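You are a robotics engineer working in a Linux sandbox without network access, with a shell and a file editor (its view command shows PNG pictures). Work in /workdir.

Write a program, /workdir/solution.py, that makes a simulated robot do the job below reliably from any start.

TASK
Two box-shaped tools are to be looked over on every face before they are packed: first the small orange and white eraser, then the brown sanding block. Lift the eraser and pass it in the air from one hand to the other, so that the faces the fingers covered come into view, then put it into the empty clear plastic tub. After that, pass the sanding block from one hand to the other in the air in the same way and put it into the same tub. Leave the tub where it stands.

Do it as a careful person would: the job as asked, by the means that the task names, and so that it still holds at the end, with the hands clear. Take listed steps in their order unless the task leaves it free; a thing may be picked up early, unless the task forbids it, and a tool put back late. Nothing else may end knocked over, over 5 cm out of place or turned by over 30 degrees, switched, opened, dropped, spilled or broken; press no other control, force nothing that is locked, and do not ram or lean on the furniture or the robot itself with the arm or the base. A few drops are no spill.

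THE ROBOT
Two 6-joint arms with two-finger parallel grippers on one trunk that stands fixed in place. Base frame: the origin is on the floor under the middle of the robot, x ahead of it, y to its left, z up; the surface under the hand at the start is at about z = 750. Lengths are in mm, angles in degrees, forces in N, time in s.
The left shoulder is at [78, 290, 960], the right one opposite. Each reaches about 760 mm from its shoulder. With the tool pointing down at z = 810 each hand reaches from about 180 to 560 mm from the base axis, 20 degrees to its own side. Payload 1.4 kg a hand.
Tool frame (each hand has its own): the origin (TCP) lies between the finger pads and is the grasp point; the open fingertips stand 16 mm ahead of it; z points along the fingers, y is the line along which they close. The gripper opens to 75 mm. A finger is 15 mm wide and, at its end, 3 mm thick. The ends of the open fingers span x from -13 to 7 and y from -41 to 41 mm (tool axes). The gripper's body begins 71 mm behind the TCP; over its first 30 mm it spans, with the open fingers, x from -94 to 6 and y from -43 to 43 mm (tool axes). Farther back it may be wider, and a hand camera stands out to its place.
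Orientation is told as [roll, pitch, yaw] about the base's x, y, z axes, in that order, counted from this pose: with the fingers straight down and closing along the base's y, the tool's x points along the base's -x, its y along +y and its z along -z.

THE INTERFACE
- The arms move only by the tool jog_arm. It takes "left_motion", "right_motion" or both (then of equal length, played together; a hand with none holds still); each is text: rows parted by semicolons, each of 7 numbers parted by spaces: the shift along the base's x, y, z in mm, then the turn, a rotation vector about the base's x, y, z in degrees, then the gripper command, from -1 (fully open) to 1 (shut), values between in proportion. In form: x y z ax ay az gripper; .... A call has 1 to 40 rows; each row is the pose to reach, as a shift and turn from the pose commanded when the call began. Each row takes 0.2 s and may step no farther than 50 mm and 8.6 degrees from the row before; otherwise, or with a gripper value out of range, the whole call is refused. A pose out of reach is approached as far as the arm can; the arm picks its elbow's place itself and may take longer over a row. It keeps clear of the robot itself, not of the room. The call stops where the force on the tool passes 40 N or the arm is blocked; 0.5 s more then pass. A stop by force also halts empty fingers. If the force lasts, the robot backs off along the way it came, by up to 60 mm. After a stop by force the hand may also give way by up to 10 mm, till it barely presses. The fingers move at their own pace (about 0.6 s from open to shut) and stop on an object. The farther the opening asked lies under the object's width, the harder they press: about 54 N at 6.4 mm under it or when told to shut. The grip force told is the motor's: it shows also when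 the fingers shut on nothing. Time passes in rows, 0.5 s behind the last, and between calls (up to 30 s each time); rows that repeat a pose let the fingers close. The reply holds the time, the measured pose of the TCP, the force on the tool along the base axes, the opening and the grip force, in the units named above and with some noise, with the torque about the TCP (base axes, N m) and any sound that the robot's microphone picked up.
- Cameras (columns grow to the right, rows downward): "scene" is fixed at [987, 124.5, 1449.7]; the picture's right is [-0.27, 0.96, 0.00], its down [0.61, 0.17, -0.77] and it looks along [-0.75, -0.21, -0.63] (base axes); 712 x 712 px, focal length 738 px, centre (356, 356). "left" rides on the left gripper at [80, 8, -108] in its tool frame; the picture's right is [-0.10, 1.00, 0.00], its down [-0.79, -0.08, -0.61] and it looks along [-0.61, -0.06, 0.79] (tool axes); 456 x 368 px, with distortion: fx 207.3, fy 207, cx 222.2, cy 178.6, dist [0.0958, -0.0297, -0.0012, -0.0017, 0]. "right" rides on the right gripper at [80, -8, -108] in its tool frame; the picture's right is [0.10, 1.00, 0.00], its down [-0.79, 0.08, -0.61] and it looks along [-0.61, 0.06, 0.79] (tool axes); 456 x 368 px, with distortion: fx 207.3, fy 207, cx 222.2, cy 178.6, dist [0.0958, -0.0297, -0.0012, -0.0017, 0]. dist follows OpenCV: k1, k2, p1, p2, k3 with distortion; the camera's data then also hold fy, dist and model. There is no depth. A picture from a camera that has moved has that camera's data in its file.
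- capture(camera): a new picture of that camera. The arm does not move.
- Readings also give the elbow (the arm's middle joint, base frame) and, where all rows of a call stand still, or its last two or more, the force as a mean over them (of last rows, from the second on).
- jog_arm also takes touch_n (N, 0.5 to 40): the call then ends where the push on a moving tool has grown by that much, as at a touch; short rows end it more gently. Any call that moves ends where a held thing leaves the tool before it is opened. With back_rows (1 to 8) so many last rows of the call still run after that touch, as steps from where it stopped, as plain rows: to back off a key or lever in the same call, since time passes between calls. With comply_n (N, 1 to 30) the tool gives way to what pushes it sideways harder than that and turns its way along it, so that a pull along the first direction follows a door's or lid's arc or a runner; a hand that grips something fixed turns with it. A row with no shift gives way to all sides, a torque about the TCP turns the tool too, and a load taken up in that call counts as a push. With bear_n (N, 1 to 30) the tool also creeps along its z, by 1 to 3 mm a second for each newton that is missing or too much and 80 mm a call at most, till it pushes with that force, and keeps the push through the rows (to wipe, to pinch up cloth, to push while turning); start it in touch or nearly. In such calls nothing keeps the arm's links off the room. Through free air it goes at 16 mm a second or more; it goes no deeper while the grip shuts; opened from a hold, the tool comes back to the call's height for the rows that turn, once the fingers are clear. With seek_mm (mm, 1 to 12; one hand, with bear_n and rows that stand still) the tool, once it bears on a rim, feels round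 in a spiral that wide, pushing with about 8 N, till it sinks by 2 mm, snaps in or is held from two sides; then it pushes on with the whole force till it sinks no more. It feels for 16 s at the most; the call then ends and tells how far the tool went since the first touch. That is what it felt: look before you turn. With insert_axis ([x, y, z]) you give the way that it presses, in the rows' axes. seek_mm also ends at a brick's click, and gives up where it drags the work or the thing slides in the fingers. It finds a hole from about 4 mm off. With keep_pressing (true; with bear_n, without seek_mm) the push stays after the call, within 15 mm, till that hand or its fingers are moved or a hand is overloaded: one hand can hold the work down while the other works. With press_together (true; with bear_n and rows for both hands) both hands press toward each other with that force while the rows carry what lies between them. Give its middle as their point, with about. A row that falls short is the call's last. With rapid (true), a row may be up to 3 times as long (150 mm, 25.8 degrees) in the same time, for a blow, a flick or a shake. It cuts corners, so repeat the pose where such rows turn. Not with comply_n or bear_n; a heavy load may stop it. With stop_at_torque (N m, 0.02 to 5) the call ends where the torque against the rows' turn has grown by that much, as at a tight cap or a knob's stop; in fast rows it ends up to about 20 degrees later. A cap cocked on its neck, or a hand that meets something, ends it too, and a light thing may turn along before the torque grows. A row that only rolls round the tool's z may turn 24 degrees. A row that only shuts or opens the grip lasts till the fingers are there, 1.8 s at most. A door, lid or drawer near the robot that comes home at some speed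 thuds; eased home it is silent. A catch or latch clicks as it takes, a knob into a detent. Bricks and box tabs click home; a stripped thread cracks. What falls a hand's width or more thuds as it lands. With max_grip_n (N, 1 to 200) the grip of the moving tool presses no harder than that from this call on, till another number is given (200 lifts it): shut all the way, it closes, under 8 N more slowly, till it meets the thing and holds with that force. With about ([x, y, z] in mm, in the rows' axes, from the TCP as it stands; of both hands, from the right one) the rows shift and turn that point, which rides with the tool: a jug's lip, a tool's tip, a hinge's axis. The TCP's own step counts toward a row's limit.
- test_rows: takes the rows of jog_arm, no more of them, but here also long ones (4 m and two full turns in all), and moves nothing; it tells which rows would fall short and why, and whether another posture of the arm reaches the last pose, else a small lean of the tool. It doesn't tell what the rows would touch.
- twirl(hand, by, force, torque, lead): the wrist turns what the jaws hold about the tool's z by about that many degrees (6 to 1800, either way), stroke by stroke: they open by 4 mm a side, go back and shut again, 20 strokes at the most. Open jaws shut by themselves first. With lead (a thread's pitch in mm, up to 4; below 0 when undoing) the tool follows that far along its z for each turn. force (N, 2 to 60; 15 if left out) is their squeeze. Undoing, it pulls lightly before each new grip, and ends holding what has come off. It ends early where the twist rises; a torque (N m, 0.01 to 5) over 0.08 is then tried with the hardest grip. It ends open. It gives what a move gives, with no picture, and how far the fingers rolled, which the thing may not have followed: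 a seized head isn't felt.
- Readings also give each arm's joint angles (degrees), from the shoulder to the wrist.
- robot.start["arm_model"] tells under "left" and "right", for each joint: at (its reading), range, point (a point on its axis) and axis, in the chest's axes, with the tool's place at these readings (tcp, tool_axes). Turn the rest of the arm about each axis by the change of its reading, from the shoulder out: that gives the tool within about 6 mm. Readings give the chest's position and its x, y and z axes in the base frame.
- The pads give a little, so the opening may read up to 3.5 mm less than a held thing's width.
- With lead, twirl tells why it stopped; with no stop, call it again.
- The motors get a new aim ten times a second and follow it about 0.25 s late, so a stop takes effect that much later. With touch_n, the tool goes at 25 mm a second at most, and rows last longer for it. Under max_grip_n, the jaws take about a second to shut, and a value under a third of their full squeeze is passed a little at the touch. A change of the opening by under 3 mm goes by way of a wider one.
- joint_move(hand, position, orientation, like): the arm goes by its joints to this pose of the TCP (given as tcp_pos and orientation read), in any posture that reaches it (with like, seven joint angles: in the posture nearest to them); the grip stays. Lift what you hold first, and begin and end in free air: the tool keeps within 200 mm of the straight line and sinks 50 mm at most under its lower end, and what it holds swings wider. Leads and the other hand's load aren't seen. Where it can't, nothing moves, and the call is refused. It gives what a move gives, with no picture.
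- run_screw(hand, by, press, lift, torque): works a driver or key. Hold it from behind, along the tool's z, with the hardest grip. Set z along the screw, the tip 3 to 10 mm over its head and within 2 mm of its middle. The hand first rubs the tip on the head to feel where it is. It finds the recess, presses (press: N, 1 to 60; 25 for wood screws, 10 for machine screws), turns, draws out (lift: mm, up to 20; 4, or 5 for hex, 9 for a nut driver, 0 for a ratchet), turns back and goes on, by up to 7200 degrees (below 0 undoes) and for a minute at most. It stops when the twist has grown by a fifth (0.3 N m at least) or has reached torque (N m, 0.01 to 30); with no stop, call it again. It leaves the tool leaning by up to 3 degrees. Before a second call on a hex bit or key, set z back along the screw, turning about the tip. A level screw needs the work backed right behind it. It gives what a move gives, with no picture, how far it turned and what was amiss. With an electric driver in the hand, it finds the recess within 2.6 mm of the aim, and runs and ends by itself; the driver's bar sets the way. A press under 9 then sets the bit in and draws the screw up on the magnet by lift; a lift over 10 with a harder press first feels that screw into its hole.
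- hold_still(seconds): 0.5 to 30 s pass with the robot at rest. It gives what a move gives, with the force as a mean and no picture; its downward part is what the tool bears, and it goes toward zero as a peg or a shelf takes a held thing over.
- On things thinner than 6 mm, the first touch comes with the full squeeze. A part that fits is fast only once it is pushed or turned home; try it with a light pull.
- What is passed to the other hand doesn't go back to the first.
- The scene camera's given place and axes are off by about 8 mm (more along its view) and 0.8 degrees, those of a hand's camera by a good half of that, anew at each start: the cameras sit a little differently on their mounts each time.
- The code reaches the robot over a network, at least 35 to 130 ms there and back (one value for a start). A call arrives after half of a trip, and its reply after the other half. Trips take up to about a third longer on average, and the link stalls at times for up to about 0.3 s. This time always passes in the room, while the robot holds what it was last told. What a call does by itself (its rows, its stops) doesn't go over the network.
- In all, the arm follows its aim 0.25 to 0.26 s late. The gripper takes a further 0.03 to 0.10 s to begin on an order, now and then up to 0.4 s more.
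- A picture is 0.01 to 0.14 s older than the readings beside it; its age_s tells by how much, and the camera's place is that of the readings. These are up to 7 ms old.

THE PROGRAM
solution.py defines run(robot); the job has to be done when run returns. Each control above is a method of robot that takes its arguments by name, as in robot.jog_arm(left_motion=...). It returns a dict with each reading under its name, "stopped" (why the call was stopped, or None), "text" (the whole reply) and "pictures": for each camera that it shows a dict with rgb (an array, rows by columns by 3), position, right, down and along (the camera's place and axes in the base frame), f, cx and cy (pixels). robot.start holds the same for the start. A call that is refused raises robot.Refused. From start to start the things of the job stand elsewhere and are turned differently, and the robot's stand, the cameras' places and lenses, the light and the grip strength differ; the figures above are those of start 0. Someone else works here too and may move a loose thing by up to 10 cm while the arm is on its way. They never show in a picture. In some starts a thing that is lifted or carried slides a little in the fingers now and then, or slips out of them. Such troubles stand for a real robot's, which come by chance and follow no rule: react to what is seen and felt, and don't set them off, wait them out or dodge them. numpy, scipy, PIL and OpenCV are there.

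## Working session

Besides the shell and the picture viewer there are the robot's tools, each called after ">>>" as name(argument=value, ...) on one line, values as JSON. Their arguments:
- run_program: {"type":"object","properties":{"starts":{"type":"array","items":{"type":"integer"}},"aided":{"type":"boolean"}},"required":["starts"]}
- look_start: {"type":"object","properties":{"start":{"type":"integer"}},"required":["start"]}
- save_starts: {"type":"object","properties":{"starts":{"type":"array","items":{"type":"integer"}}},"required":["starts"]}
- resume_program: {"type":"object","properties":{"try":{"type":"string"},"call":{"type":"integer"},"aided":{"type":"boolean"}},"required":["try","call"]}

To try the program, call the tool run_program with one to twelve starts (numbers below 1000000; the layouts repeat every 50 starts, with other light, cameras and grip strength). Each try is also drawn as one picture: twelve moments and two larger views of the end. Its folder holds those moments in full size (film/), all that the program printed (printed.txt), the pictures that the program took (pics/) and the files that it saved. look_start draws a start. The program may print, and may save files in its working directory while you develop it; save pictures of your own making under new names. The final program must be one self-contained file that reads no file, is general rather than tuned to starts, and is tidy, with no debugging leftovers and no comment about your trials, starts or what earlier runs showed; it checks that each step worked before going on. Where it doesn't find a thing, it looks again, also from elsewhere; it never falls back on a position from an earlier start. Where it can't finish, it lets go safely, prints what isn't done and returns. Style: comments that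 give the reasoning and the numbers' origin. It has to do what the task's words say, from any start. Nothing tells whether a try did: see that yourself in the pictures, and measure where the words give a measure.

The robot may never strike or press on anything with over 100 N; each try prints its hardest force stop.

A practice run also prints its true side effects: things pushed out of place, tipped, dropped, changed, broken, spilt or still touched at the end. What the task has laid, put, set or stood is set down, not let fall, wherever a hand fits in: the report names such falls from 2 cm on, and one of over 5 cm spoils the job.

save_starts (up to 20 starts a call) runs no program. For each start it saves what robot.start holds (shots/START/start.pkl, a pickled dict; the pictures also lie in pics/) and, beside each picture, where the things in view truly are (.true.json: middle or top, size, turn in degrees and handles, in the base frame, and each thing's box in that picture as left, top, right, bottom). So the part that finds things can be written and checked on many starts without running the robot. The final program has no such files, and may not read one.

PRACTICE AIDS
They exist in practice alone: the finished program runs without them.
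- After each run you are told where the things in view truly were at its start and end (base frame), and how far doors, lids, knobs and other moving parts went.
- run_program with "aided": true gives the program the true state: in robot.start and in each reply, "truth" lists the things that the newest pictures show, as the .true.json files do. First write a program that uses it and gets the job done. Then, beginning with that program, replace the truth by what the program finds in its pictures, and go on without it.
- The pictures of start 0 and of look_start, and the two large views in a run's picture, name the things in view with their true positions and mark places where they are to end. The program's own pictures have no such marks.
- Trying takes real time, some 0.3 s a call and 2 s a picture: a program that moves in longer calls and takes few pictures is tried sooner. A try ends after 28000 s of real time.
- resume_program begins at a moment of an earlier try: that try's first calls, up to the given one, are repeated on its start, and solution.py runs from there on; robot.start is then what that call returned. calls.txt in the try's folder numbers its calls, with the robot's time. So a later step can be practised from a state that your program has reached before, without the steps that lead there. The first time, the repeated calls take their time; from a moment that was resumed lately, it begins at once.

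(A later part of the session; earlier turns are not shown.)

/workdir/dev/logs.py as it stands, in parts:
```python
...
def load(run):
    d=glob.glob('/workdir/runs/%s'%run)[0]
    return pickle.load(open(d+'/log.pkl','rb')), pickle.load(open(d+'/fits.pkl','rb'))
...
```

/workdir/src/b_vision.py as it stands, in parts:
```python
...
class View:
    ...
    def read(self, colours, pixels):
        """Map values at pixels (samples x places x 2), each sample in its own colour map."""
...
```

View /workdir/dev/a.jpg

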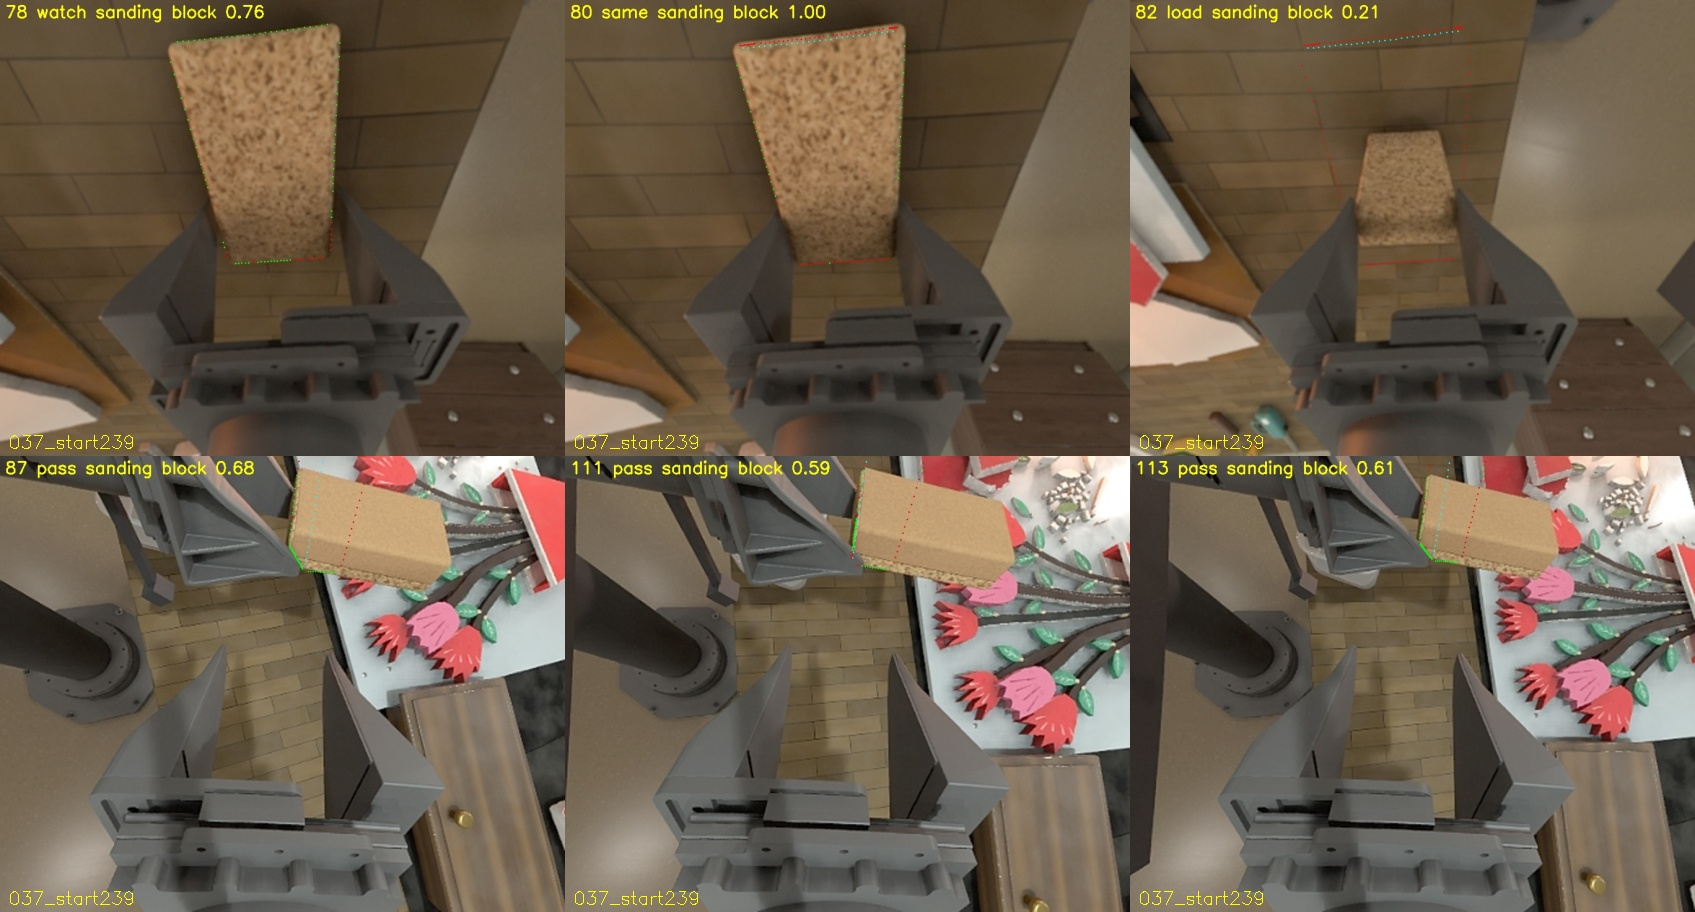

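```bash
cd /workdir; cat > dev/t_swing.py <<'EOF'
import glob,re,pickle,numpy as np
R=[]
for d in sorted(glob.glob('/workdir/runs/0[23]*')):
    try: t=open(d+'/notes.txt').read(); log=pickle.load(open(d+'/log.pkl','rb'))
    except Exception: continue
    if d.split('/')[-1][:3] in('021','022'): continue
    for m in re.finditer(r'\[(\d+)\] closed (\w+) (6\d\.\d+) \[([^\]]*)\]\n\[\d+\] lift',t):
        n=int(m[1]); s=m[2]; h=np.array(m[4].split(),float)
        tl=[x['tilt'] for k in (n+2,n+3) if k<len(log) for x in log[k][2].get('truth',[]) if x['name']=='sanding block']
        if tl: R.append((tl[-1],log[n][2][s+'_gripper_force'],float(m[3]),log[n+2][2].get(s+'_opening',np.nan),h[0],h[2],d[-12:]))
R.sort(reverse=True)
for r in R[:14]: print(r)
a=np.array([r[:6] for r in R],float); print(len(a)); print(np.nanpercentile(a,[0,2,10,50,90,100],axis=0).round(1))
print('weakest'); [print(r) for r in sorted(R,key=lambda r:r[1])[:8]]
EOF
python3 dev/t_swing.py
```

```text
(178, 57.1, 61.0, 61.0, np.float64(28.5), np.float64(6.0), '024_start117')
(82, 57.7, 61.0, 61.5, np.float64(25.4), np.float64(8.3), '037_start239')
(59, 57.9, 60.9, 61.3, np.float64(24.3), np.float64(2.5), '025_start127')
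(51, 57.6, 61.4, 61.0, np.float64(25.8), np.float64(3.4), '025_start128')
(16, 57.0, 61.1, 60.7, np.float64(26.7), np.float64(2.5), '036_start324')
(14, 60.0, 60.9, 61.4, np.float64(25.4), np.float64(4.4), '/023_start54')
(2, 60.5, 61.5, 61.5, np.float64(27.2), np.float64(-1.0), '027_start108')
(2, 60.3, 61.0, 61.0, np.float64(25.4), np.float64(5.4), '035_start273')
(2, 60.1, 61.2, 61.2, np.float64(26.4), np.float64(3.8), '027_start154')
(2, 60.0, 61.2, 61.2, np.float64(25.6), np.float64(3.6), '026_start104')
(2, 60.0, 61.1, 61.1, np.float64(24.2), np.float64(4.4), '024_start119')
(2, 60.0, 60.9, 60.9, np.float64(24.4), np.float64(6.5), '/023_start56')
(2, 59.9, 61.0, 61.0, np.float64(29.6), np.float64(0.6), '/023_start58')
(2, 59.8, 61.5, 61.5, np.float64(28.8), np.float64(-0.7), '037_start170')
94
[[  0.   49.8  60.7   0.   24.   -2.6]
 [  0.   49.8  60.9   0.   24.2  -1.2]
 [  0.   50.2  61.   60.9  25.    0.5]
 [  1.   57.   61.2  61.2  26.6   3.8]
 [  2.   60.   61.6  61.6  28.1   6.7]
 [178.   60.5  62.8  62.8  29.6  10.5]]
weakest
(2, 49.8, 61.7, 61.7, np.float64(27.6), np.float64(9.4), '/023_start53')
(2, 49.8, 61.3, 61.3, np.float64(27.9), np.float64(3.3), '026_start135')
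(0, 49.8, 61.3, 61.3, np.float64(25.0), np.float64(5.3), '024_start112')
(2, 49.9, 61.3, 61.2, np.float64(27.7), np.float64(3.9), '026_start138')
(1, 49.9, 61.2, 61.2, np.float64(26.8), np.float64(5.6), '036_start162')
(2, 50.0, 61.5, 61.5, np.float64(27.9), np.float64(1.7), '037_start175')
(2, 50.0, 61.4, 61.6, np.float64(28.5), np.float64(6.0), '027_start153')
(0, 50.0, 61.6, 60.9, np.float64(28.5), np.float64(2.6), '025_start125')
```

```bash
cd /workdir && ls && wc -l src/*.py && cat src/a_head.py
```

```text
build.sh
dev
final.sh
pics
runs
shots
solution.py
src
start0
  130 src/a_head.py
  688 src/b_vision.py
   70 src/c_arm.py
  260 src/c_plan.py
  263 src/d_hand.py
  411 src/e_job.py
 1822 total
"""Pass an eraser and then a sanding block from hand to hand and set both down in a tub.

One hand picks a box up by its two sides, near one end.  The other takes the free end by
top and bottom, so every face that was covered comes into view, and stands the box in the tub.

The arms are soft and their readings are off by some millimetres and degrees, so each grasp
and each setting down is steered by the camera of the hand that does it: an outline model of
the thing is fitted to the picture, which gives the thing's pose relative to the fingers.

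Poses are 4 x 4 matrices in the base frame.  Lengths are in mm, angles in radians (written
as so many DEG).  A box's own axes are x along its length, y across it and z through it.
"""
import contextlib
import itertools

import cv2
import numpy as np
from scipy.ndimage import gaussian_filter1d
from scipy.optimize import differential_evolution
from scipy.spatial.transform import Rotation

DEG = np.pi / 180
X, Y, Z = np.eye(3)
TABLE_Z = 750.0                       # from the robot's description
SIDE = {"left": 1, "right": -1}       # sign of y on each arm's side
OTHER = {"left": "right", "right": "left"}


class Trouble(Exception):
    """A step did not work; the text says which."""


class Misfit(Trouble):
    """A box does not sit in the fingers as the plan needs it to; nothing else has changed."""


# ---------------------------------------------------------------- poses

def rot(vector):
    vector = np.array(vector, float)
    return Rotation.from_rotvec(vector.reshape(-1, 3)).as_matrix().reshape(vector.shape + (3,))


def rotvec(matrix):
    return Rotation.from_matrix(np.array(matrix[..., :3, :3])).as_rotvec()


def true_axes(rounded):
    """The rotation nearest to axes that were told with few digits."""
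    return Rotation.from_matrix(rounded).as_matrix()


def pose(axes=np.eye(3), place=(0, 0, 0)):
    """Pose, or stack of poses, from axes and origin."""
    axes, place = np.asarray(axes, float), np.asarray(place, float)
    result = np.zeros(np.broadcast_shapes(axes.shape[:-2], place.shape[:-1]) + (4, 4))
    result[..., :3, :3], result[..., :3, 3], result[..., 3, 3] = axes, place, 1
    return result


def inverse(p):
    return np.linalg.inv(p)


def carry(p, points):
    """Points given in the frame p (or in each of a stack of frames), told in p's parent frame."""
    return points @ np.swapaxes(p[..., :3, :3], -1, -2) + p[..., None, :3, 3]


def turned(axis, angle):
    """Pose, or stack of poses, that is a pure turn about an axis."""
    return pose(rot(np.multiply.outer(angle, axis)))


def nudged(p, shift=(0, 0, 0), turn=(0, 0, 0)):
    """p shifted along and turned about the parent's axes; the turn is about p's own origin."""
    return pose(rot(turn) @ p[:3, :3], p[:3, 3] + shift)


def difference(a, b):
    """Shift and turn that take pose a to pose b."""
    return b[:3, 3] - a[:3, 3], rotvec(b[:3, :3] @ a[:3, :3].T)


def apart(a, b):
    """The larger of the distance in mm and the angle in degrees between two poses."""
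    shift, turn = difference(a, b)
    return max(np.linalg.norm(shift), np.linalg.norm(turn) / DEG)


def unit(v):
    return v / np.maximum(np.linalg.norm(v, axis=-1, keepdims=True), 1e-9)


def frame(x, z):
    """Axes with this z and with x as near the given one as may be."""
    z = unit(np.array(z, float))
    y = unit(np.cross(z, x))
    return np.column_stack([np.cross(y, z), y, z])


def turn_onto(a, b):
    """Shortest turn that takes the unit vector a to the unit vector b."""
    return unit(np.cross(a, b)) * np.arccos(np.clip(a @ b, -1, 1))


def angle_about(axis, a, b):
    """Angle of the turn about a unit axis that takes direction a toward b; a and b may be stacks."""
    return np.arctan2(np.cross(a, b) @ axis, (a * b).sum(-1) - (a @ axis) * (b @ axis))


def upper_side(p):
    """Index and direction of the axis of p that points most nearly up."""
    index = int(np.argmax(np.abs(p[2, :3])))
    return index, p[:3, index] * np.sign(p[2, index])


DOWN = np.diag([-1.0, 1.0, -1.0])     # tool axes at orientation [0, 0, 0]
RIGHT_ANGLES = np.rint(Rotation.create_group("O").as_matrix())


def squaring(p, axes):
    """The turn by right angles that, put after p, brings its axes nearest to these."""
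    return pose(RIGHT_ANGLES[np.argmax(np.einsum("ij,nij->n", p[:3, :3].T @ axes, RIGHT_ANGLES))])


def shifted(x=0.0, y=0.0, z=0.0):
    """Pose, or stack of poses, that is a pure shift."""
    return pose(place=np.stack(np.broadcast_arrays(x, y, z), -1))
```

```bash
cd /workdir && cat src/b_vision.py
```

```text
# ---------------------------------------------------------------- the gripper's shape

# Side view of a finger in tool axes: z, x of its slanting back edge, thickness.  The front
# edge is straight, at x = 7.  Tip and body are as described; the rest is measured in pictures.
FINGER = np.array([(16, -6, 3), (2, -19, 5), (-12, -31, 8), (-25, -43, 14),
                   (-45, -72, 23), (-52, -90, 26), (-71, -94, 26)], float)
FINGER_FRONT, FINGER_TIP = 7.0, 16.0
FULL_OPENING = 75.0

# Edges of the left gripper's fingers as its camera sees them, triangulated from pictures at
# several openings: (side in y, outer or inner edge, corners as x, distance from the pad, z).
# The right gripper is the mirror image.
FINGER_EDGES = (
    (-1, 1, [(6.6, 2.6, 14.2), (7.2, 7.0, -13.1), (6.8, 25.1, -54.9), (6.1, 25.7, -62.0)]),
    (-1, -1, [(-3.7, 0.2, 16.1), (-17.5, 0.1, 1.0), (-41.7, 1.6, -26.6)]),
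    (1, 1, [(7.6, 2.0, 15.1), (7.4, 7.3, -13.0), (6.3, 23.9, -50.8), (4.5, 24.9, -68.2)]),
    (1, -1, [(-2.5, -0.1, 13.1), (-16.9, 0.2, -0.2), (-40.8, 1.9, -26.8)]))

# The hand camera, a 20 mm cube standing on its edge, and its stalk: x and z in tool axes.
CAMERA_OUTLINE = ((86, -101), (101, -116), (71, -116), (50, -112), (25, -112))


def corners(low, high):
    return np.array(list(itertools.product(*zip(low, high))), float)


def gripper_pieces(opening):
    """The gripper as convex pieces, each given by its corners in tool axes."""
    pieces = [corners((-94, -45, -101), (FINGER_FRONT, 45, -64))]
    for side in (-1, 1):
        rings = [[(x, side * (opening / 2 + t), z) for x in (back, FINGER_FRONT) for t in (0, thick)]
                 for z, back, thick in FINGER]
        pieces += [np.array(a + b) for a, b in zip(rings, rings[1:])]
    return pieces


def gripper_points(opening, spacing=9):
    """Points along the gripper's edges in tool axes, the fingertips' eight corners first."""
    zs = np.linspace(FINGER_TIP, FINGER[-1, 0], 1 + int(np.ptp(FINGER[:, 0]) / spacing))
    backs, thicks = (np.interp(-zs, -FINGER[:, 0], FINGER[:, i]) for i in (1, 2))
    points = [(x, side * (opening / 2 + t), z) for z, back, thick in zip(zs, backs, thicks)
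              for x in (back, FINGER_FRONT) for t in (0, thick) for side in (-1, 1)]
    points += [(x, y, -71) for x in (-94, -44, FINGER_FRONT) for y in (-43, 0, 43)]
    return np.array(points + [(x, y, z) for x, z in CAMERA_OUTLINE for y in (-19, 19)])


def gripper_distance(points, opening):
    """About how far points in tool axes are from the fingers and the space between them."""
    x, y, z = np.moveaxis(points, -1, 0)
    back, thick = (np.interp(-z, -FINGER[:, 0], FINGER[:, i]) for i in (1, 2))
    return beyond(np.stack([x - FINGER_FRONT, back - x, np.abs(y) - opening / 2 - thick, z - FINGER_TIP], -1))


# ---------------------------------------------------------------- pictures

ORANGE, PALE, DARK = range(3)


class View:
    """A picture, the pose of its camera, and the colour maps in which edges are sought."""

    def __init__(self, picture, camera):
        self.camera = camera
        self.lens = np.array([[picture["f"], 0, picture["cx"]],
                              [0, picture.get("fy", picture["f"]), picture["cy"]], [0, 0, 1]])
        self.dist = np.array(picture.get("dist", np.zeros(5)), float)
        r, g, b = cv2.split(cv2.GaussianBlur(picture["rgb"].astype(np.float32), (0, 0), 0.6))
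        # R - G is two to five times as high on cork and sleeve as on the wood and shows
        # little of the cork's grain; the bound by G - B keeps pure red things out.
        # Blue is low on the wood and high on white rubber and on the tub's plastic.
        orange = np.clip(np.minimum(r - g, 2 * (g - b)), 0, None)
        self.maps = np.array([orange, b, 255 - (r + g + b) / 3])
        self.height, self.width = r.shape
        self.hidden = np.zeros(r.shape, np.uint8)
        self.pivot = None      # a hand camera's pose errs about this point; None for a fixed one
        self.aloft = False     # whether the box that is sought in it is held in the air

    def depth(self, points):
        return (points - self.camera[:3, 3]) @ self.camera[:3, 2]

    def pixels(self, points):
        local = (points - self.camera[:3, 3]) @ self.camera[:3, :3]
        # The lens formula folds back far outside the picture, so such points are held at its rim.
        flat = local[..., :2] / np.maximum(local[..., 2:], 1.0)
        flat /= np.maximum(np.linalg.norm(flat, axis=-1, keepdims=True) / 1.7, 1)
        x, y = flat[..., 0], flat[..., 1]
        k1, k2, p1, p2, k3 = self.dist
        r2 = x * x + y * y
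        gain = 1 + r2 * (k1 + r2 * (k2 + r2 * k3))
        bent = np.stack([x * gain + 2 * p1 * x * y + p2 * (r2 + 2 * x * x),
                         y * gain + 2 * p2 * x * y + p1 * (r2 + 2 * y * y)], -1)
        return bent * np.diag(self.lens)[:2] + self.lens[:2, 2]

    def ray(self, pixel):
        """Line of sight through a pixel, scaled to one mm of depth."""
        flat = cv2.undistortPoints(np.array(pixel, float).reshape(1, 1, 2), self.lens, self.dist)
        return self.camera[:3, :3] @ np.append(flat.ravel(), 1)

    def on_level(self, pixel, z):
        ray = self.ray(pixel)
        return self.camera[:3, 3] + ray * (z - self.camera[2, 3]) / min(ray[2], -1e-3)

    def cover(self, pieces, margin=2):
        """Mask of what these convex pieces hide, widened by a margin in pixels."""
        mask = np.zeros_like(self.hidden)
        for piece in pieces:
            piece = piece[self.depth(piece) > 10]
            if len(piece) >= 3:
                cv2.fillConvexPoly(mask, cv2.convexHull(np.rint(self.pixels(piece)).astype(np.int32)), 1)
        return cv2.dilate(mask, np.ones((2 * margin + 1,) * 2, np.uint8))

    def clear(self, pixels, mask):
        u, v = np.rint(pixels).astype(int).T
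        inside = (u > 2) & (v > 2) & (u < self.width - 3) & (v < self.height - 3)
        return inside & (mask[np.clip(v, 0, self.height - 1), np.clip(u, 0, self.width - 1)] == 0)

    def read(self, colours, pixels):
        """Map values at pixels (samples x places x 2), each sample in its own colour map."""
        values = np.zeros(pixels.shape[:-1], np.float32)
        for colour in np.unique(colours):
            rows = colours == colour
            values[rows] = cv2.remap(self.maps[colour], pixels[rows].astype(np.float32), None,
                                     cv2.INTER_LINEAR, borderMode=cv2.BORDER_REPLICATE)
        return values


# ---------------------------------------------------------------- fitting outlines

STEP, CREASE, LINE = range(3)     # colour falls outward; colour changes either way; a bright line
LINE_WIDTH = 5.0                  # of the tub's rim and of the seam round its floor, as pictured


class Outline:
    """Points on the edges that a model shows to a camera, in the model's own axes.

    inward leads from each point across the face that it borders, to that face's far edge."""

    def __init__(self):
        self.points, self.along, self.inward = (np.zeros((0, 3)) for _ in range(3))
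        self.colour, self.kind = np.zeros(0, int), np.zeros(0, int)

    def add(self, start, end, inward, colour, kind, spacing):
        count = max(2, int(round(np.linalg.norm(end - start) / spacing)))
        share = (np.arange(count)[:, None] + 0.5) / count
        self.points = np.vstack([self.points, start + share * (end - start)])
        self.along = np.vstack([self.along, np.tile(unit(end - start), (count, 1))])
        self.inward = np.vstack([self.inward, np.tile(inward, (count, 1))])
        self.colour = np.append(self.colour, [colour] * count)
        self.kind = np.append(self.kind, [kind] * count)


class Traced:
    """An outline at a pose as it falls in a picture, without the points that are hidden."""

    def __init__(self, view, model, at, in_front=None):
        outline = model.outline(carry(inverse(at), view.camera[None, :3, 3])[0])
        world = carry(at, outline.points)
        pixels = view.pixels(world)
        mask = view.hidden if in_front is None else view.hidden | view.cover(
            [carry(at, piece) for piece in in_front], 3)
        keep = view.clear(pixels, mask) & (view.depth(world) > 20)
        self.share_shown = keep.mean() if len(keep) else 0.0
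        self.points, self.pixels = outline.points[keep], pixels[keep]
        self.colour, self.kind = outline.colour[keep], outline.kind[keep]
        # White rubber is paler than the table, but in the air it may be darker than what is behind it.
        self.either_way = (self.kind == CREASE) | (view.aloft & (self.colour == PALE) & (self.kind == STEP))
        self.along = unit(view.pixels(carry(at, self.points + outline.along[keep])) - self.pixels)
        normal = self.along[:, ::-1] * (1, -1)
        across = ((view.pixels(carry(at, self.points + outline.inward[keep])) - self.pixels)
                  * normal).sum(1)
        self.normal = normal * np.where(across > 0, -1, 1)[:, None]      # points outward
        self.face_width = np.abs(across)
        self.scale = view.lens[0, 0] / view.depth(world[keep])           # pixels per mm

    def contrast(self, view, shifts):
        """How well the outline, moved by each of these pixel shifts, parts thing from ground."""
        use = self.kind != CREASE
        if use.sum() < 6:
            return np.zeros(len(shifts))
        line = (self.kind[use] == LINE)[:, None]
        reach = np.where(line, LINE_WIDTH * self.scale[use, None], 2.5) * self.normal[use]
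        middle = self.pixels[use, None] + shifts
        inner, centre, outer = (view.read(self.colour[use], middle + k * reach[:, None])
                                for k in (-1, 0, 1))
        high = np.where(line, centre, inner)
        low = np.where(line, (inner + outer) / 2, outer)
        # Capped, so that many fair edges count for more than a few strong ones.
        cap = np.where(line, 0.08, np.where(self.colour[use, None] == DARK, 0.04, 0.4))
        least = np.where(self.either_way[use, None], 0, -0.5)
        return np.clip((high - low) / (high + low + 10) / cap, least, 1).mean(0)

    def edges(self, view, radius, any_side=False):
        """For each point: the offset of the best edge along its normal, and that edge's strength.

        Strength is about 1 for a plain edge and 0 where there is none."""
        line = self.kind == LINE
        pitch = np.where(line, np.maximum(0.5, LINE_WIDTH * self.scale / 8), 0.5)
        count = int(2 * radius) + 12
        offsets = np.arange(-count, count + 1) * pitch[:, None]
        across = self.pixels[:, None] + offsets[..., None] * self.normal[:, None]
        profile = np.mean([view.read(self.colour, across + k * self.along[:, None])
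                           for k in (-1.5, 0, 1.5)], 0)
        level = gaussian_filter1d(profile, 4, axis=1)
        fall = -gaussian_filter1d(profile, 1.5, axis=1, order=1)
        ridge = -gaussian_filter1d(profile, 3.5, axis=1, order=2)
        response = np.where(line[:, None], ridge, np.where(self.either_way[:, None], abs(fall), fall))
        plain = np.where(line[:, None], 0.002 * level,
                         np.where((self.colour == DARK)[:, None], 1.5, 0.06 * level + 0.4))
        peak = np.zeros(response.shape, bool)
        peak[:, 1:-1] = (response[:, 1:-1] > response[:, :-2]) & (response[:, 1:-1] >= response[:, 2:])
        steps = np.abs(np.arange(-count, count + 1)) / (2 * radius)
        # An edge nearer to the far side of a narrow face belongs to that side.
        peak &= (steps <= 1) & ((line | any_side)[:, None] | (offsets > -self.face_width[:, None] / 2))
        best = np.argmax(np.where(peak, response * np.exp(-steps ** 2), -1), 1).clip(1, 2 * count - 1)
        rows = np.arange(len(best))
        a, b, c = (response[rows, best + k] for k in (-1, 0, 1))
        fine = np.clip(0.5 * (a - c) / np.minimum(a - 2 * b + c, -1e-6), -0.5, 0.5)
        strength = np.where(peak[rows, best], np.clip(b / plain[rows, best], 0, 1), 0)
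        return offsets[rows, best] + fine * pitch, strength, pitch


def slide(view, model, guesses, reach, sideways=None, in_front=None):
    """The guesses, each moved across the picture by up to reach pixels to where it suits best."""
    spans = (np.arange(-span, span + 1, 2.0) for span in (sideways or reach, reach))
    shifts = np.array(list(itertools.product(*spans)))
    found = []
    for guess in guesses:
        score = Traced(view, model, guess, in_front).contrast(view, shifts)
        middle = guess[:3, 3]
        ray = view.ray(view.pixels(middle) + shifts[np.argmax(score)])
        found.append((score.max(), pose(guess[:3, :3], view.camera[:3, 3] + ray * view.depth(middle))))
    return sorted(found, key=lambda item: -item[0])


def refine(view, model, at, prior, in_front, radii):
    """Pull a pose onto the picture's edges.  prior(pose) gives its doubts in standard deviations.

    Returns the pose and the share of the outline that then lies on an edge."""
    probes = np.diag([0.05] * 3 + [1e-3] * 3)
    for radius in radii:
        traced = Traced(view, model, at, in_front)
        if len(traced.points) < 12:
            return at, 0.0
        offset, strength, pitch = traced.edges(view, radius)
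        target = traced.pixels + offset[:, None] * traced.normal

        def misses(p):
            gaps = ((view.pixels(carry(p, traced.points)) - target) * traced.normal).sum(1)
            return np.concatenate([gaps / (2 * pitch), prior(p)])

        for _ in range(3):
            miss = misses(at)
            slope = np.column_stack([(misses(nudged(at, d[:3], d[3:])) - miss) / d.max() for d in probes])
            weight = np.ones(len(miss))
            weight[:len(offset)] = strength ** 2 / (1 + (miss[:len(offset)] / (0.35 * radius)) ** 2)
            step = -np.linalg.solve(slope.T @ (weight[:, None] * slope) + np.diag([1e-3] * 3 + [1.0] * 3),
                                    slope.T @ (weight * miss))
            at = nudged(at, step[:3], step[3:])
    traced = Traced(view, model, at, in_front)
    use = traced.kind != CREASE
    if use.sum() < 10:
        return at, 0.0
    # The two edges of a face that is seen edge-on blur into one.
    edge_on = (traced.face_width < 3) & (traced.kind == STEP)
    strength = np.where(edge_on, traced.edges(view, 3, any_side=True)[1], traced.edges(view, 1.5)[1])
    return at, strength[use].mean() * min(1.0, traced.share_shown / 0.3)


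def near(guess, shift, turn, axes=np.eye(3)):
    """Prior: the pose is the guess, give or take this shift along and turn about these axes."""
    def prior(p):
        moved, rotated = difference(guess, p)
        return np.concatenate([moved @ axes / shift, rotated @ axes / turn])
    return prior


def resting(view, guess, height):
    """Prior: the thing lies level, with the same side up as the guess and its origin at this height."""
    index, up = upper_side(guess)
    sign = up @ guess[:3, index]
    # The description gives the scene camera's error as 8 mm and 0.8 degrees, a hand's as some
< truncated lines 283-428 >
...wo arms can reach on the table
# Share of an outline that must lie on edges: where the thing is expected, where it is the
# best of a search, and for a search to end at once.
SEEN, FAIR, SURE = 0.6, 0.7, 0.8


def in_area(point):
    return bool(np.all(point[:2] > AREA[0]) and np.all(point[:2] < AREA[1]))


def orange_spots(view, box):
    """Pixels at the middle of orange patches of about this box's size, cut at many levels."""
    smooth = cv2.GaussianBlur(view.maps[ORANGE], (0, 0), 1.0) * (view.hidden == 0)
    length = box.stretches[0][1] - box.stretches[0][0]
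    spots = []
    for level in np.geomspace(110, 9, 12):
        _, _, stats, middles = cv2.connectedComponentsWithStats((smooth > level).astype(np.uint8))
        for index in np.flatnonzero(stats[1:, cv2.CC_STAT_AREA] > 40) + 1:
            place = view.on_level(middles[index], TABLE_Z + box.size[2] / 2)
            scale = view.lens[0, 0] / max(view.depth(place), 1)
            share = stats[index, cv2.CC_STAT_AREA] / scale ** 2 / (length * box.size[1])
            if in_area(place) and 0.25 < share < 2.0 and all(
                    np.linalg.norm(middles[index] - spot) > 0.15 * length * scale for spot in spots):
                spots.append(middles[index])
    return spots


def track(view, model, guess, prior, reach=0, in_front=None):
    """Fit a thing that is within reach mm of the guess: (quality, pose)."""
    def fit_from(start, first_radii):
        at, quality = refine(view, model, start, prior, in_front, first_radii + (4, 3, 2, 2, 1.5))
        # A fit that goes far against what is known is a look-alike.
        return quality - 0.15 * max(0.0, np.abs(prior(at)).max() - 2.5), at

    starts = [guess]
    if reach:
        facing = guess[:3, np.argmax(np.abs(view.camera[:3, 2] @ guess[:3, :3]))]
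        pixels = int(np.clip(reach * view.lens[0, 0] / max(view.depth(guess[:3, 3]), 1), 4, 50))
        tries = [nudged(guess, turn=angle * DEG * facing) for angle in (-8, -4, 0, 4, 8)]
        starts += [at for _, at in slide(view, model, tries, pixels, in_front=in_front)[:2]]
    # A wide first search mends a guess that is off in depth; a narrow one is not led astray by clutter.
    quality, best = best_of(fit_from(at, radii) for at in starts for radii in ((6,), (20, 14, 9, 6)))
    if reach and quality < SURE:
        # An edge may have caught on its neighbour; a jolt along the thing or the line of sight frees it.
        sight = unit(best[:3, 3] - view.camera[:3, 3])
        jolts = [along * best[:3, 0] + depth * sight for along in (-12, -6, 0, 6, 12) for depth in (-12, 0, 12)]
        return best_of([(quality, best)] + [fit_from(nudged(best, jolt), ()) for jolt in jolts])
    return quality, best


def best_of(fits):
    return max(fits, key=lambda fit: fit[0], default=(0.0, None))


def likeliest(fits):
    """The best fit of a box; of two that are about as good, the one in which it lies flatter."""
    return max(fits, key=lambda fit: fit[0] + 0.04 * upper_side(fit[1])[0], default=(0.0, None))


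def refind_box(view, box, guess, floor):
    """Fit a box near a guess from afar, which may have mistaken flat for on its side."""
    fits = []
    for roll in (0, 90 * DEG):
        at = guess @ turned(X, roll)
        at[2, 3] = floor + box.size[upper_side(at)[0]] / 2
        fits.append(track(view, box, at, resting(view, at, at[2, 3]), 30))
    return likeliest(fits)


def find_offered(view, box, guess, reach, in_front):
    """Fit a box that the other hand holds out: (quality, pose).

    reach tells how many mm it may be from the guess, across the picture and in depth."""
    def likeliest_of(tries, pixels, count):
        found = [(score * likeness(view, box, at, in_front), at)
                 for score, at in slide(view, box, tries, pixels, in_front=in_front)]
        return [at for _, at in sorted(found, key=lambda item: -item[0])[:count]]

    def doubt(at):
        off = difference(guess, at)[0] @ axes / (reach[0], reach[0], reach[1])
        return 0.2 * max(0.0, np.linalg.norm(off) - 0.5) ** 2

    # First the place in the picture, cell by cell, since clutter may have stronger edges; then depth and turn.
    axes = frame(view.camera[:3, 0], guess[:3, 3] - view.camera[:3, 3])
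    cells = 28 * np.arange(-(reach[0] // 28), reach[0] // 28 + 1)
    places = likeliest_of([nudged(guess, axes @ shift) for shift in itertools.product(
        cells, cells, reach[1] * np.array([-0.6, 0, 0.6]))], 16, 4)
    starts = likeliest_of([nudged(at, depth * unit(at[:3, 3] - view.camera[:3, 3]), angle * DEG * axes[:, 2])
                           for at in places for depth in (-20, 0, 20) for angle in (-7, 0, 7)], 6, 4)
    fits = [track(view, box, at, near(pose(guess[:3, :3], at[:3, 3]), 20, 5 * DEG), 8, in_front)
            for at in starts + [guess]]
    return best_of((quality * likeness(view, box, at, in_front) - doubt(at), at) for quality, at in fits)


def sleeve_moves(view, before, at):
    """By how many pixels points on the ends of the held eraser's sleeve have moved since an earlier picture."""
    traced = Traced(view, ERASER, at)
    (now, plain, _), (then, was_plain, _) = (traced.edges(v, 8, any_side=True) for v in (view, before))
    ends = (traced.colour == ORANGE) & np.isin(traced.points[:, 0], ERASER.stretches[0][:2])
    return np.abs(now - then)[ends & (plain > 0.8) & (was_plain > 0.8)]


def grain_moves(view, before, at):
    """By how many pixels patches of the held block's grain have moved up or down since an earlier picture."""
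    half, reach = 8, 12
    inside = (view.cover([carry(at, BLOCK.corners)], 0) > view.hidden).astype(np.uint8)
    inside = cv2.erode(inside, np.ones((2 * half - 1,) * 2), borderValue=0)
    # The logarithm, less its local mean, does not depend on the light.
    logs = (np.log(265 - v.maps[DARK]) for v in (view, before))
    now, then = (cv2.copyMakeBorder(v - cv2.GaussianBlur(v, (0, 0), 2), *4 * [reach + half], cv2.BORDER_CONSTANT)
                 for v in logs)
    spots = cv2.goodFeaturesToTrack(then[reach + half:-reach - half, reach + half:-reach - half], 40, 0.1, half,
                                    mask=inside, blockSize=half)
    moves = []
    for u, v in [] if spots is None else spots[:, 0].astype(int):
        window = np.s_[v:v + 2 * (reach + half), u:u + 2 * (reach + half)]
        patch = then[window][reach:-reach, reach:-reach]
        _, best, _, where = cv2.minMaxLoc(cv2.matchTemplate(now[window], patch, cv2.TM_CCOEFF_NORMED))
        if best > 0.7:
            moves.append(abs(where[1] - reach))
    return moves


def looks_the_same(view, before, box, at):
    """Whether a held box lies at the same pixels as in an earlier picture, whatever is behind it.

    A slide of 2 mm shows as about 2 pixels on the eraser and 4 on the block, which is nearer to the camera."""
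    moves, most = (sleeve_moves(view, before, at), 2) if box is ERASER else (grain_moves(view, before, at), 4)
    looks_the_same.moves = np.round(sorted(moves), 1) #dev
    return len(moves) >= 5 and np.percentile(moves, 80) <= most


def refit_held(view, tool, box, held):
    """Where a box sits between the pads, which leave it free only to slide and turn in their plane.

    Returns its pose in tool axes, which stays as it was if none suits the picture."""
    def swung(angle, deeper=0):
        """Its weight draws it out of the fingers and turns it about the patch that the pads press."""
        return tool @ shifted(z=8 + deeper) @ turned(Y, -angle * DEG) @ shifted(z=-8) @ held

    fits = []
    for swing in (0, 25, 50):
        prior = near(swung(swing), np.array([6, 1, 6]), np.array([1, 8, 1]) * DEG, tool[:3, :3])
        tries = [swung(swing + angle, deeper) for angle in (-7, 0, 7, 14) for deeper in (0, 6, 12)]
        starts = [tool @ centred(inverse(tool) @ at) for _, at in slide(view, box, tries, 16, 4)[:4]]
        fits += [refine(view, box, at, prior, None, (8, 6, 4, 3, 2, 2, 1.5)) for at in starts + [swung(swing)]]
    # A small slide is far likelier than a large one, and a turn against its weight is a false fit.
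    quality, at = best_of((quality - min((apart(at, swung(0)) / 30) ** 2, 0.2), at) for at, quality in fits
                          if difference(swung(0), at)[1] @ tool[:3, 1] < 7 * DEG)
    refit_held.quality = quality #dev
    return centred(inverse(tool) @ at) if quality > SEEN else held


def centred(held):
    """A box's pose in tool axes as the shut pads leave it: midway between them and square to them."""
    across = held[:3, np.argmax(np.abs(held[1, :3]))]
    return pose(rot(turn_onto(across * np.sign(across[1]), Y)) @ held[:3, :3], held[:3, 3] * (1, 0, 1))


def likeness(view, box, at, in_front=()):
    """From 0 to 1: whether the box at this pose is more orange than its surroundings, and a pale stretch paler."""
    shown = (view.hidden | view.cover([carry(at, piece) for piece in in_front])) == 0
    outer, wide = (view.cover([carry(at, box.corners)], margin) for margin in (2, 8))
    orange, *pale = (view.cover([carry(at, corners((low, *-box.size[1:] / 2), (high, *box.size[1:] / 2)))], 0) & shown
                     for low, high, _, _ in box.stretches)
    around = (wide > outer) & shown
    if not orange.any() or not around.any():
        return 0.0
    filled = np.mean(view.maps[ORANGE][orange > 0] > 1.2 * np.median(view.maps[ORANGE][around]) + 4)
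    # In the same light, white rubber has over twice the sleeve's blue.  Most of its faces may be
    # in shadow, so its bright quarter counts; a sliver of it tells nothing.
    paler = [np.percentile(view.maps[PALE][part > orange], 75) / (np.median(view.maps[PALE][orange > 0]) + 1)
             for part in pale if (part > orange).sum() > 25]
    return min(1.0, filled / 0.7, *(max(ratio - 1, 0) / 0.6 for ratio in paler))


def find_box(view, box, ruled_out=()):
    """Best fit of a box that lies flat, on a long side or on an end: (quality, pose)."""
    stretch = (box.stretches[0][0] + box.stretches[0][1]) / 2
    turns = np.arange(0, 180 if stretch == 0 else 360, 15) * DEG

    def credit(at):
        """Clutter, above all at the picture's rim, has outlines that fit as well as the true one."""
        return likeness(view, box, at) * min(1.0, Traced(view, box, at).share_shown / 0.8)

    guesses = []
    for spot in orange_spots(view, box):
        for lying in (np.eye(3), rot(90 * DEG * X), rot(90 * DEG * Y)):
            height = TABLE_Z + np.abs(lying[2]) @ box.size / 2
            place = view.on_level(spot, height + stretch * lying[2, 0])
            tries = [pose(rot(turn * Z) @ lying, place) @ pose(place=-stretch * X) for turn in turns]
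            reach = 2 * int(np.clip(box.size[0] / 16 * view.lens[0, 0] / view.depth(place), 2, 10))
            guesses += [(score * credit(at), at, height)
                        for score, at in slide(view, box, tries, reach)[:2]
                        if all(np.linalg.norm(at[:2, 3] - place) > 25 for place in ruled_out)]
    guesses.sort(key=lambda item: -item[0])
    fits = [track(view, box, at, resting(view, at, height)) for _, at, height in guesses[:6]]
    return likeliest((quality * credit(at), at) for quality, at in fits)


def find_tub(view, guess=None, reach=60):
    """Best fit of the tub, anywhere or within reach of a guess: (quality, pose).

    Its rim is first sought in a plan view at rim height."""
    def allowed(places):
        return guess is None or np.linalg.norm(places[..., :2] - guess[:2, 3], axis=-1) < reach

    cell = 2.5
    xs, ys = (np.arange(AREA[0][i] - 60, AREA[1][i], cell) for i in (0, 1))
    grid = np.stack(np.broadcast_arrays(xs[:, None], ys, TABLE_Z + TUB.RIM[3]), -1)
    pixels = view.pixels(grid)
    plan = np.log(view.read(np.full(len(xs), PALE), pixels) + 15)
    lines = cv2.morphologyEx(cv2.GaussianBlur(plan, (0, 0), 0.8), cv2.MORPH_TOPHAT, np.ones((7, 7)))
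    lines = np.minimum(lines, 0.15) * view.clear(pixels.reshape(-1, 2), view.hidden).reshape(lines.shape)
    guesses = []
    for turn in np.arange(0, 180, 6) * DEG:
        ring = np.rint((TUB.ring(TUB.RIM) @ rot(turn * Z).T)[:, ::-1][:, 1:] / cell + 50).astype(np.int32)
        thin, wide = (cv2.polylines(np.zeros((101, 101), np.float32), [ring], True, 1, w) for w in (2, 8))
        score = cv2.filter2D(lines, -1, thin / thin.sum() - wide / wide.sum(), borderType=cv2.BORDER_CONSTANT)
        score *= allowed(grid)
        for _ in range(2):
            i, j = np.unravel_index(np.argmax(score), score.shape)
            guesses.append((score[i, j], pose(rot(turn * Z), (xs[i], ys[j], TABLE_Z))))
            score[max(i - 12, 0):i + 12, max(j - 12, 0):j + 12] = 0
    guesses.sort(key=lambda item: -item[0])
    fits = [track(view, TUB, at, resting(view, at, TABLE_Z)) for _, at in guesses[:6]]
    if guess is None:
        # A few lines at the picture's rim may fit a small part of the tub by chance.
        return best_of((quality * min(1.0, Traced(view, TUB, at).share_shown / 0.5), at) for quality, at in fits)
    fits.append(track(view, TUB, guess, resting(view, guess, TABLE_Z), reach / 2))
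    return best_of(fit for fit in fits if allowed(fit[1][:3, 3]))


def find_board(view, site, reach, width):
    """The board's pose, if a long step from dark to pale crosses the x axis of site within reach; else None."""
    xs, ys = np.arange(-reach, reach, 2.0), np.arange(-width / 2, width / 2, 5.0)
    # From the robot's side the board's pale flank shows, so there the step is at its lower edge.
    height = BOARD.UNDERSIDE if (inverse(site) @ view.camera)[0, 3] < 0 else BOARD.STEPS[0][1]
    pixels = view.pixels(carry(site, np.stack(np.broadcast_arrays(xs[:, None], ys, height), -1)))
    plan = np.log(view.read(np.full(len(xs), PALE), pixels) + 15)
    shown = view.clear(pixels.reshape(-1, 2), view.hidden).reshape(plan.shape)
    shown = shown[4:] & shown[:-4]
    # In blue the board is over twice as bright as the wood, and the tub's plastic is not.
    steps = (np.clip((plan[4:] - plan[:-4]) / np.log(2.5), 0, 1) ** 2 * shown).sum(1) / np.maximum(shown.sum(1), 12)
    best = np.argmax(gaussian_filter1d(steps, 1))
    return site @ shifted(x=xs[best + 2]) if steps[best] > 0.35 else None


def fit_mount(picture, given, side, opening):
    """Where a hand's camera truly sits in tool axes, from the fingers in its picture.

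    Returns (quality, mount).  The given mount is off by about 4 mm and half a degree, so the
    search goes out to 16 mm in each direction, in steps that the outline's fit can bridge."""
    view, fingers = View(picture, given), Fingers(side, opening)
    spread = pose(place=np.array(list(itertools.product(np.arange(-16, 17, 4), repeat=3))) @ given[:3, :3].T)
    doubt = near(given, 4, 0.5 * DEG)
    fits = [refine(view, fingers, at, lambda p: doubt(inverse(p) @ given), None, (4, 3, 2, 1.5, 1.5))
            for _, at in slide(view, fingers, spread, 4)[:5]]
    at, quality = max(fits, key=lambda fit: fit[1])
    return quality, inverse(at) @ given
```

```bash
cd /workdir && sed -n 280,430p src/b_vision.py
```

```text
    index, up = upper_side(guess)
    sign = up @ guess[:3, index]
    # The description gives the scene camera's error as 8 mm and 0.8 degrees, a hand's as some
    # mm and 2 to 6 degrees.
    pivot, slack = (view.camera[:3, 3], (8, 1 * DEG)) if view.pivot is None else (view.pivot, (8, 4 * DEG))

    def prior(p):
        normal = sign * p[:3, index]
        rise = (pivot - p[:3, 3]) @ normal - (pivot[2] - height)
        return np.array([rise / slack[0], normal[0] / slack[1], normal[1] / slack[1]])
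    return prior


# ---------------------------------------------------------------- models

def beyond(excess):
    """Signed distance from a box or rectangle, given how far a point is beyond each pair of sides."""
    return np.sqrt((np.maximum(excess, 0) ** 2).sum(-1)) + np.minimum(excess.max(-1), 0)


class Fingers:
    def __init__(self, side, opening):
        self.shape = Outline()
        for finger, outer, edge in FINGER_EDGES:
            sign = finger * SIDE[side]
            points = (np.array(edge) + (0, opening / 2, 0)) * (1, sign, 1)
            for start, end in zip(points, points[1:]):
                self.shape.add(start, end, -20 * outer * sign * Y, DARK, STEP, 2.5)

    def outline(self, eye):
        return self.shape


class Box:
    """A box with rounded edges, made of coloured stretches along its length.

    A stretch is (from x, to x, colour, what its low and high end look like): "face" for an end
    face in the same colour, "edge" where the colour just stops, None where no edge is sought."""

    def __init__(self, name, size, rounding, stretches):
        self.name, self.size, self.rounding, self.stretches = name, np.array(size, float), rounding, stretches
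        self.corners = corners(-self.size / 2, self.size / 2)
        grid = np.array(list(itertools.product(*(np.linspace(-s / 2, s / 2, n)
                                                 for s, n in zip(self.size, (7, 3, 3))))))
        self.points = grid[np.isclose(np.abs(grid), self.size / 2).any(1)]

    def distance(self, local):
        """How far points, given in the box's axes, are from it; below zero inside."""
        return beyond(np.abs(local) - self.size / 2)

    def outline(self, eye):
        shape = Outline()
        for low_x, high_x, colour, ends in self.stretches:
            low, high = -self.size / 2, self.size / 2
            low[0], high[0] = low_x, high_x
            faces = [(axis, sign, ends[sign > 0] if axis == 0 else "face")
                     for axis in range(3) for sign in (-1, 1)]
            for pair in itertools.combinations(faces, 2):
                if pair[0][0] != pair[1][0] and pair[0][2] and pair[1][2]:
                    self._add_edge(shape, eye, low, high, colour, pair)
        return shape

    def _add_edge(self, shape, eye, low, high, colour, pair):
        way = 3 - pair[0][0] - pair[1][0]      # the axis along which the edge runs
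        middle, normals, shown, core = (low + high) / 2, [], [], np.zeros(3)
        for axis, sign, look in pair:
            middle[axis] = high[axis] if sign > 0 else low[axis]
            normals.append(sign * np.eye(3)[axis])
            shown.append(look == "face" and sign * (eye[axis] - middle[axis]) > 0)
            core -= self.rounding * normals[-1]
        if not any(shown):
            return
        along = np.eye(3)[way]
        if all(shown):
            bulge = unit(normals[0] + normals[1])
        else:                           # the line of sight grazes the rounded edge
            bulge = unit(np.cross(along, eye - middle))
            bulge *= np.sign(bulge @ (normals[0] + normals[1]))
        if pair[0][2] == "face":
            middle = middle + core + self.rounding * bulge
        # Of two faces that meet in a crease, the narrower in the picture bounds the search.
        widths = [(high - low)[pair[1 - i][0]] for i in (0, 1)]
        seen = [widths[i] * (unit(eye - middle) @ normals[i]) if shown[i] else np.inf for i in (0, 1)]
        face = int(np.argmin(seen))
        half = along * ((high - low)[way] / 2 - self.rounding - 1)
        # The short edges alone tell where along its length the box is, so they get points more densely.
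        shape.add(middle - half, middle + half, -normals[1 - face] * widths[face], colour,
                  CREASE if all(shown) else STEP, self.size[0] / (56 if way else 28))


# Sizes are those of the things; rounding and the sleeve's ends are measured in pictures.
ERASER = Box("eraser", (62, 22, 12), 0.8,
             [(-29.5, 9.0, ORANGE, ("edge", "edge")), (9.0, 31.0, PALE, (None, "face"))])
BLOCK = Box("sanding block", (110, 62, 30), 2.5, [(-55.0, 55.0, ORANGE, ("face", "face"))])


class Tub:
    """The tub, with its origin under the middle of its floor and x along its length."""
    name = "tub"
    HEIGHT, FLOOR = 70.0, 4.0
    # Half length, half width, corner radius and height of the two pale lines, as pictured.
    RIM, SEAM = (92.5, 62.5, 21.0, 68.0), (82.0, 52.0, 15.0, 2.0)

    def __init__(self):
        self.shape = Outline()
        for line, spacing in ((self.RIM, 7), (self.SEAM, 14)):
            ring = self.ring(line)
            for start, end in zip(ring, np.roll(ring, -1, 0)):
                self.shape.add(start, end, -(start + end) * (0.1, 0.1, 0), PALE, LINE, spacing)

    @staticmethod
    def ring(line):
        length, width, radius, z = line
        points = []
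        for quarter, (sx, sy) in enumerate(((1, 1), (-1, 1), (-1, -1), (1, -1))):
            for angle in (90 * quarter + np.array([0, 45, 90])) * DEG:
                points.append((sx * (length - radius) + radius * np.cos(angle),
                               sy * (width - radius) + radius * np.sin(angle), z))
        return np.array(points)

    def outline(self, eye):
        return self.shape

    def distance(self, local, inside=False):
        """How far points that are to stay inside (or outside) are from the wall; below zero past it."""
        seam, rim = np.array(self.SEAM[:3]), np.array(self.RIM[:3]) - LINE_WIDTH / 2
        wall = seam + np.clip(local[..., 2:] / self.HEIGHT, 0, 1) * (rim - seam)
        out = beyond(np.abs(local[..., :2]) - wall[..., :2] + wall[..., 2:]) - wall[..., 2]
        return beyond(np.stack([-out if inside else out - LINE_WIDTH, local[..., 2] - self.HEIGHT], -1))


class Board:
    """The pale board along the far side of the table, with its origin on the table under its near edge."""
    name = "board"
    # Distance behind the edge and height of the board and of what lies on it, triangulated from pictures.
    STEPS = ((0, 33), (15, 50), (25, 80))
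    UNDERSIDE = 23.0

    def distance(self, local):
        return np.min([beyond(np.stack([back - local[..., 0], local[..., 2] - top], -1))
                       for back, top in self.STEPS], 0)


TUB, BOARD = Tub(), Board()


# ---------------------------------------------------------------- finding things

AREA = ((230, -620), (780, 620))      # x and y of what the two arms can reach on the table
# Share of an outline that must lie on edges: where the thing is expected, where it is the
# best of a search, and for a search to end at once.
```

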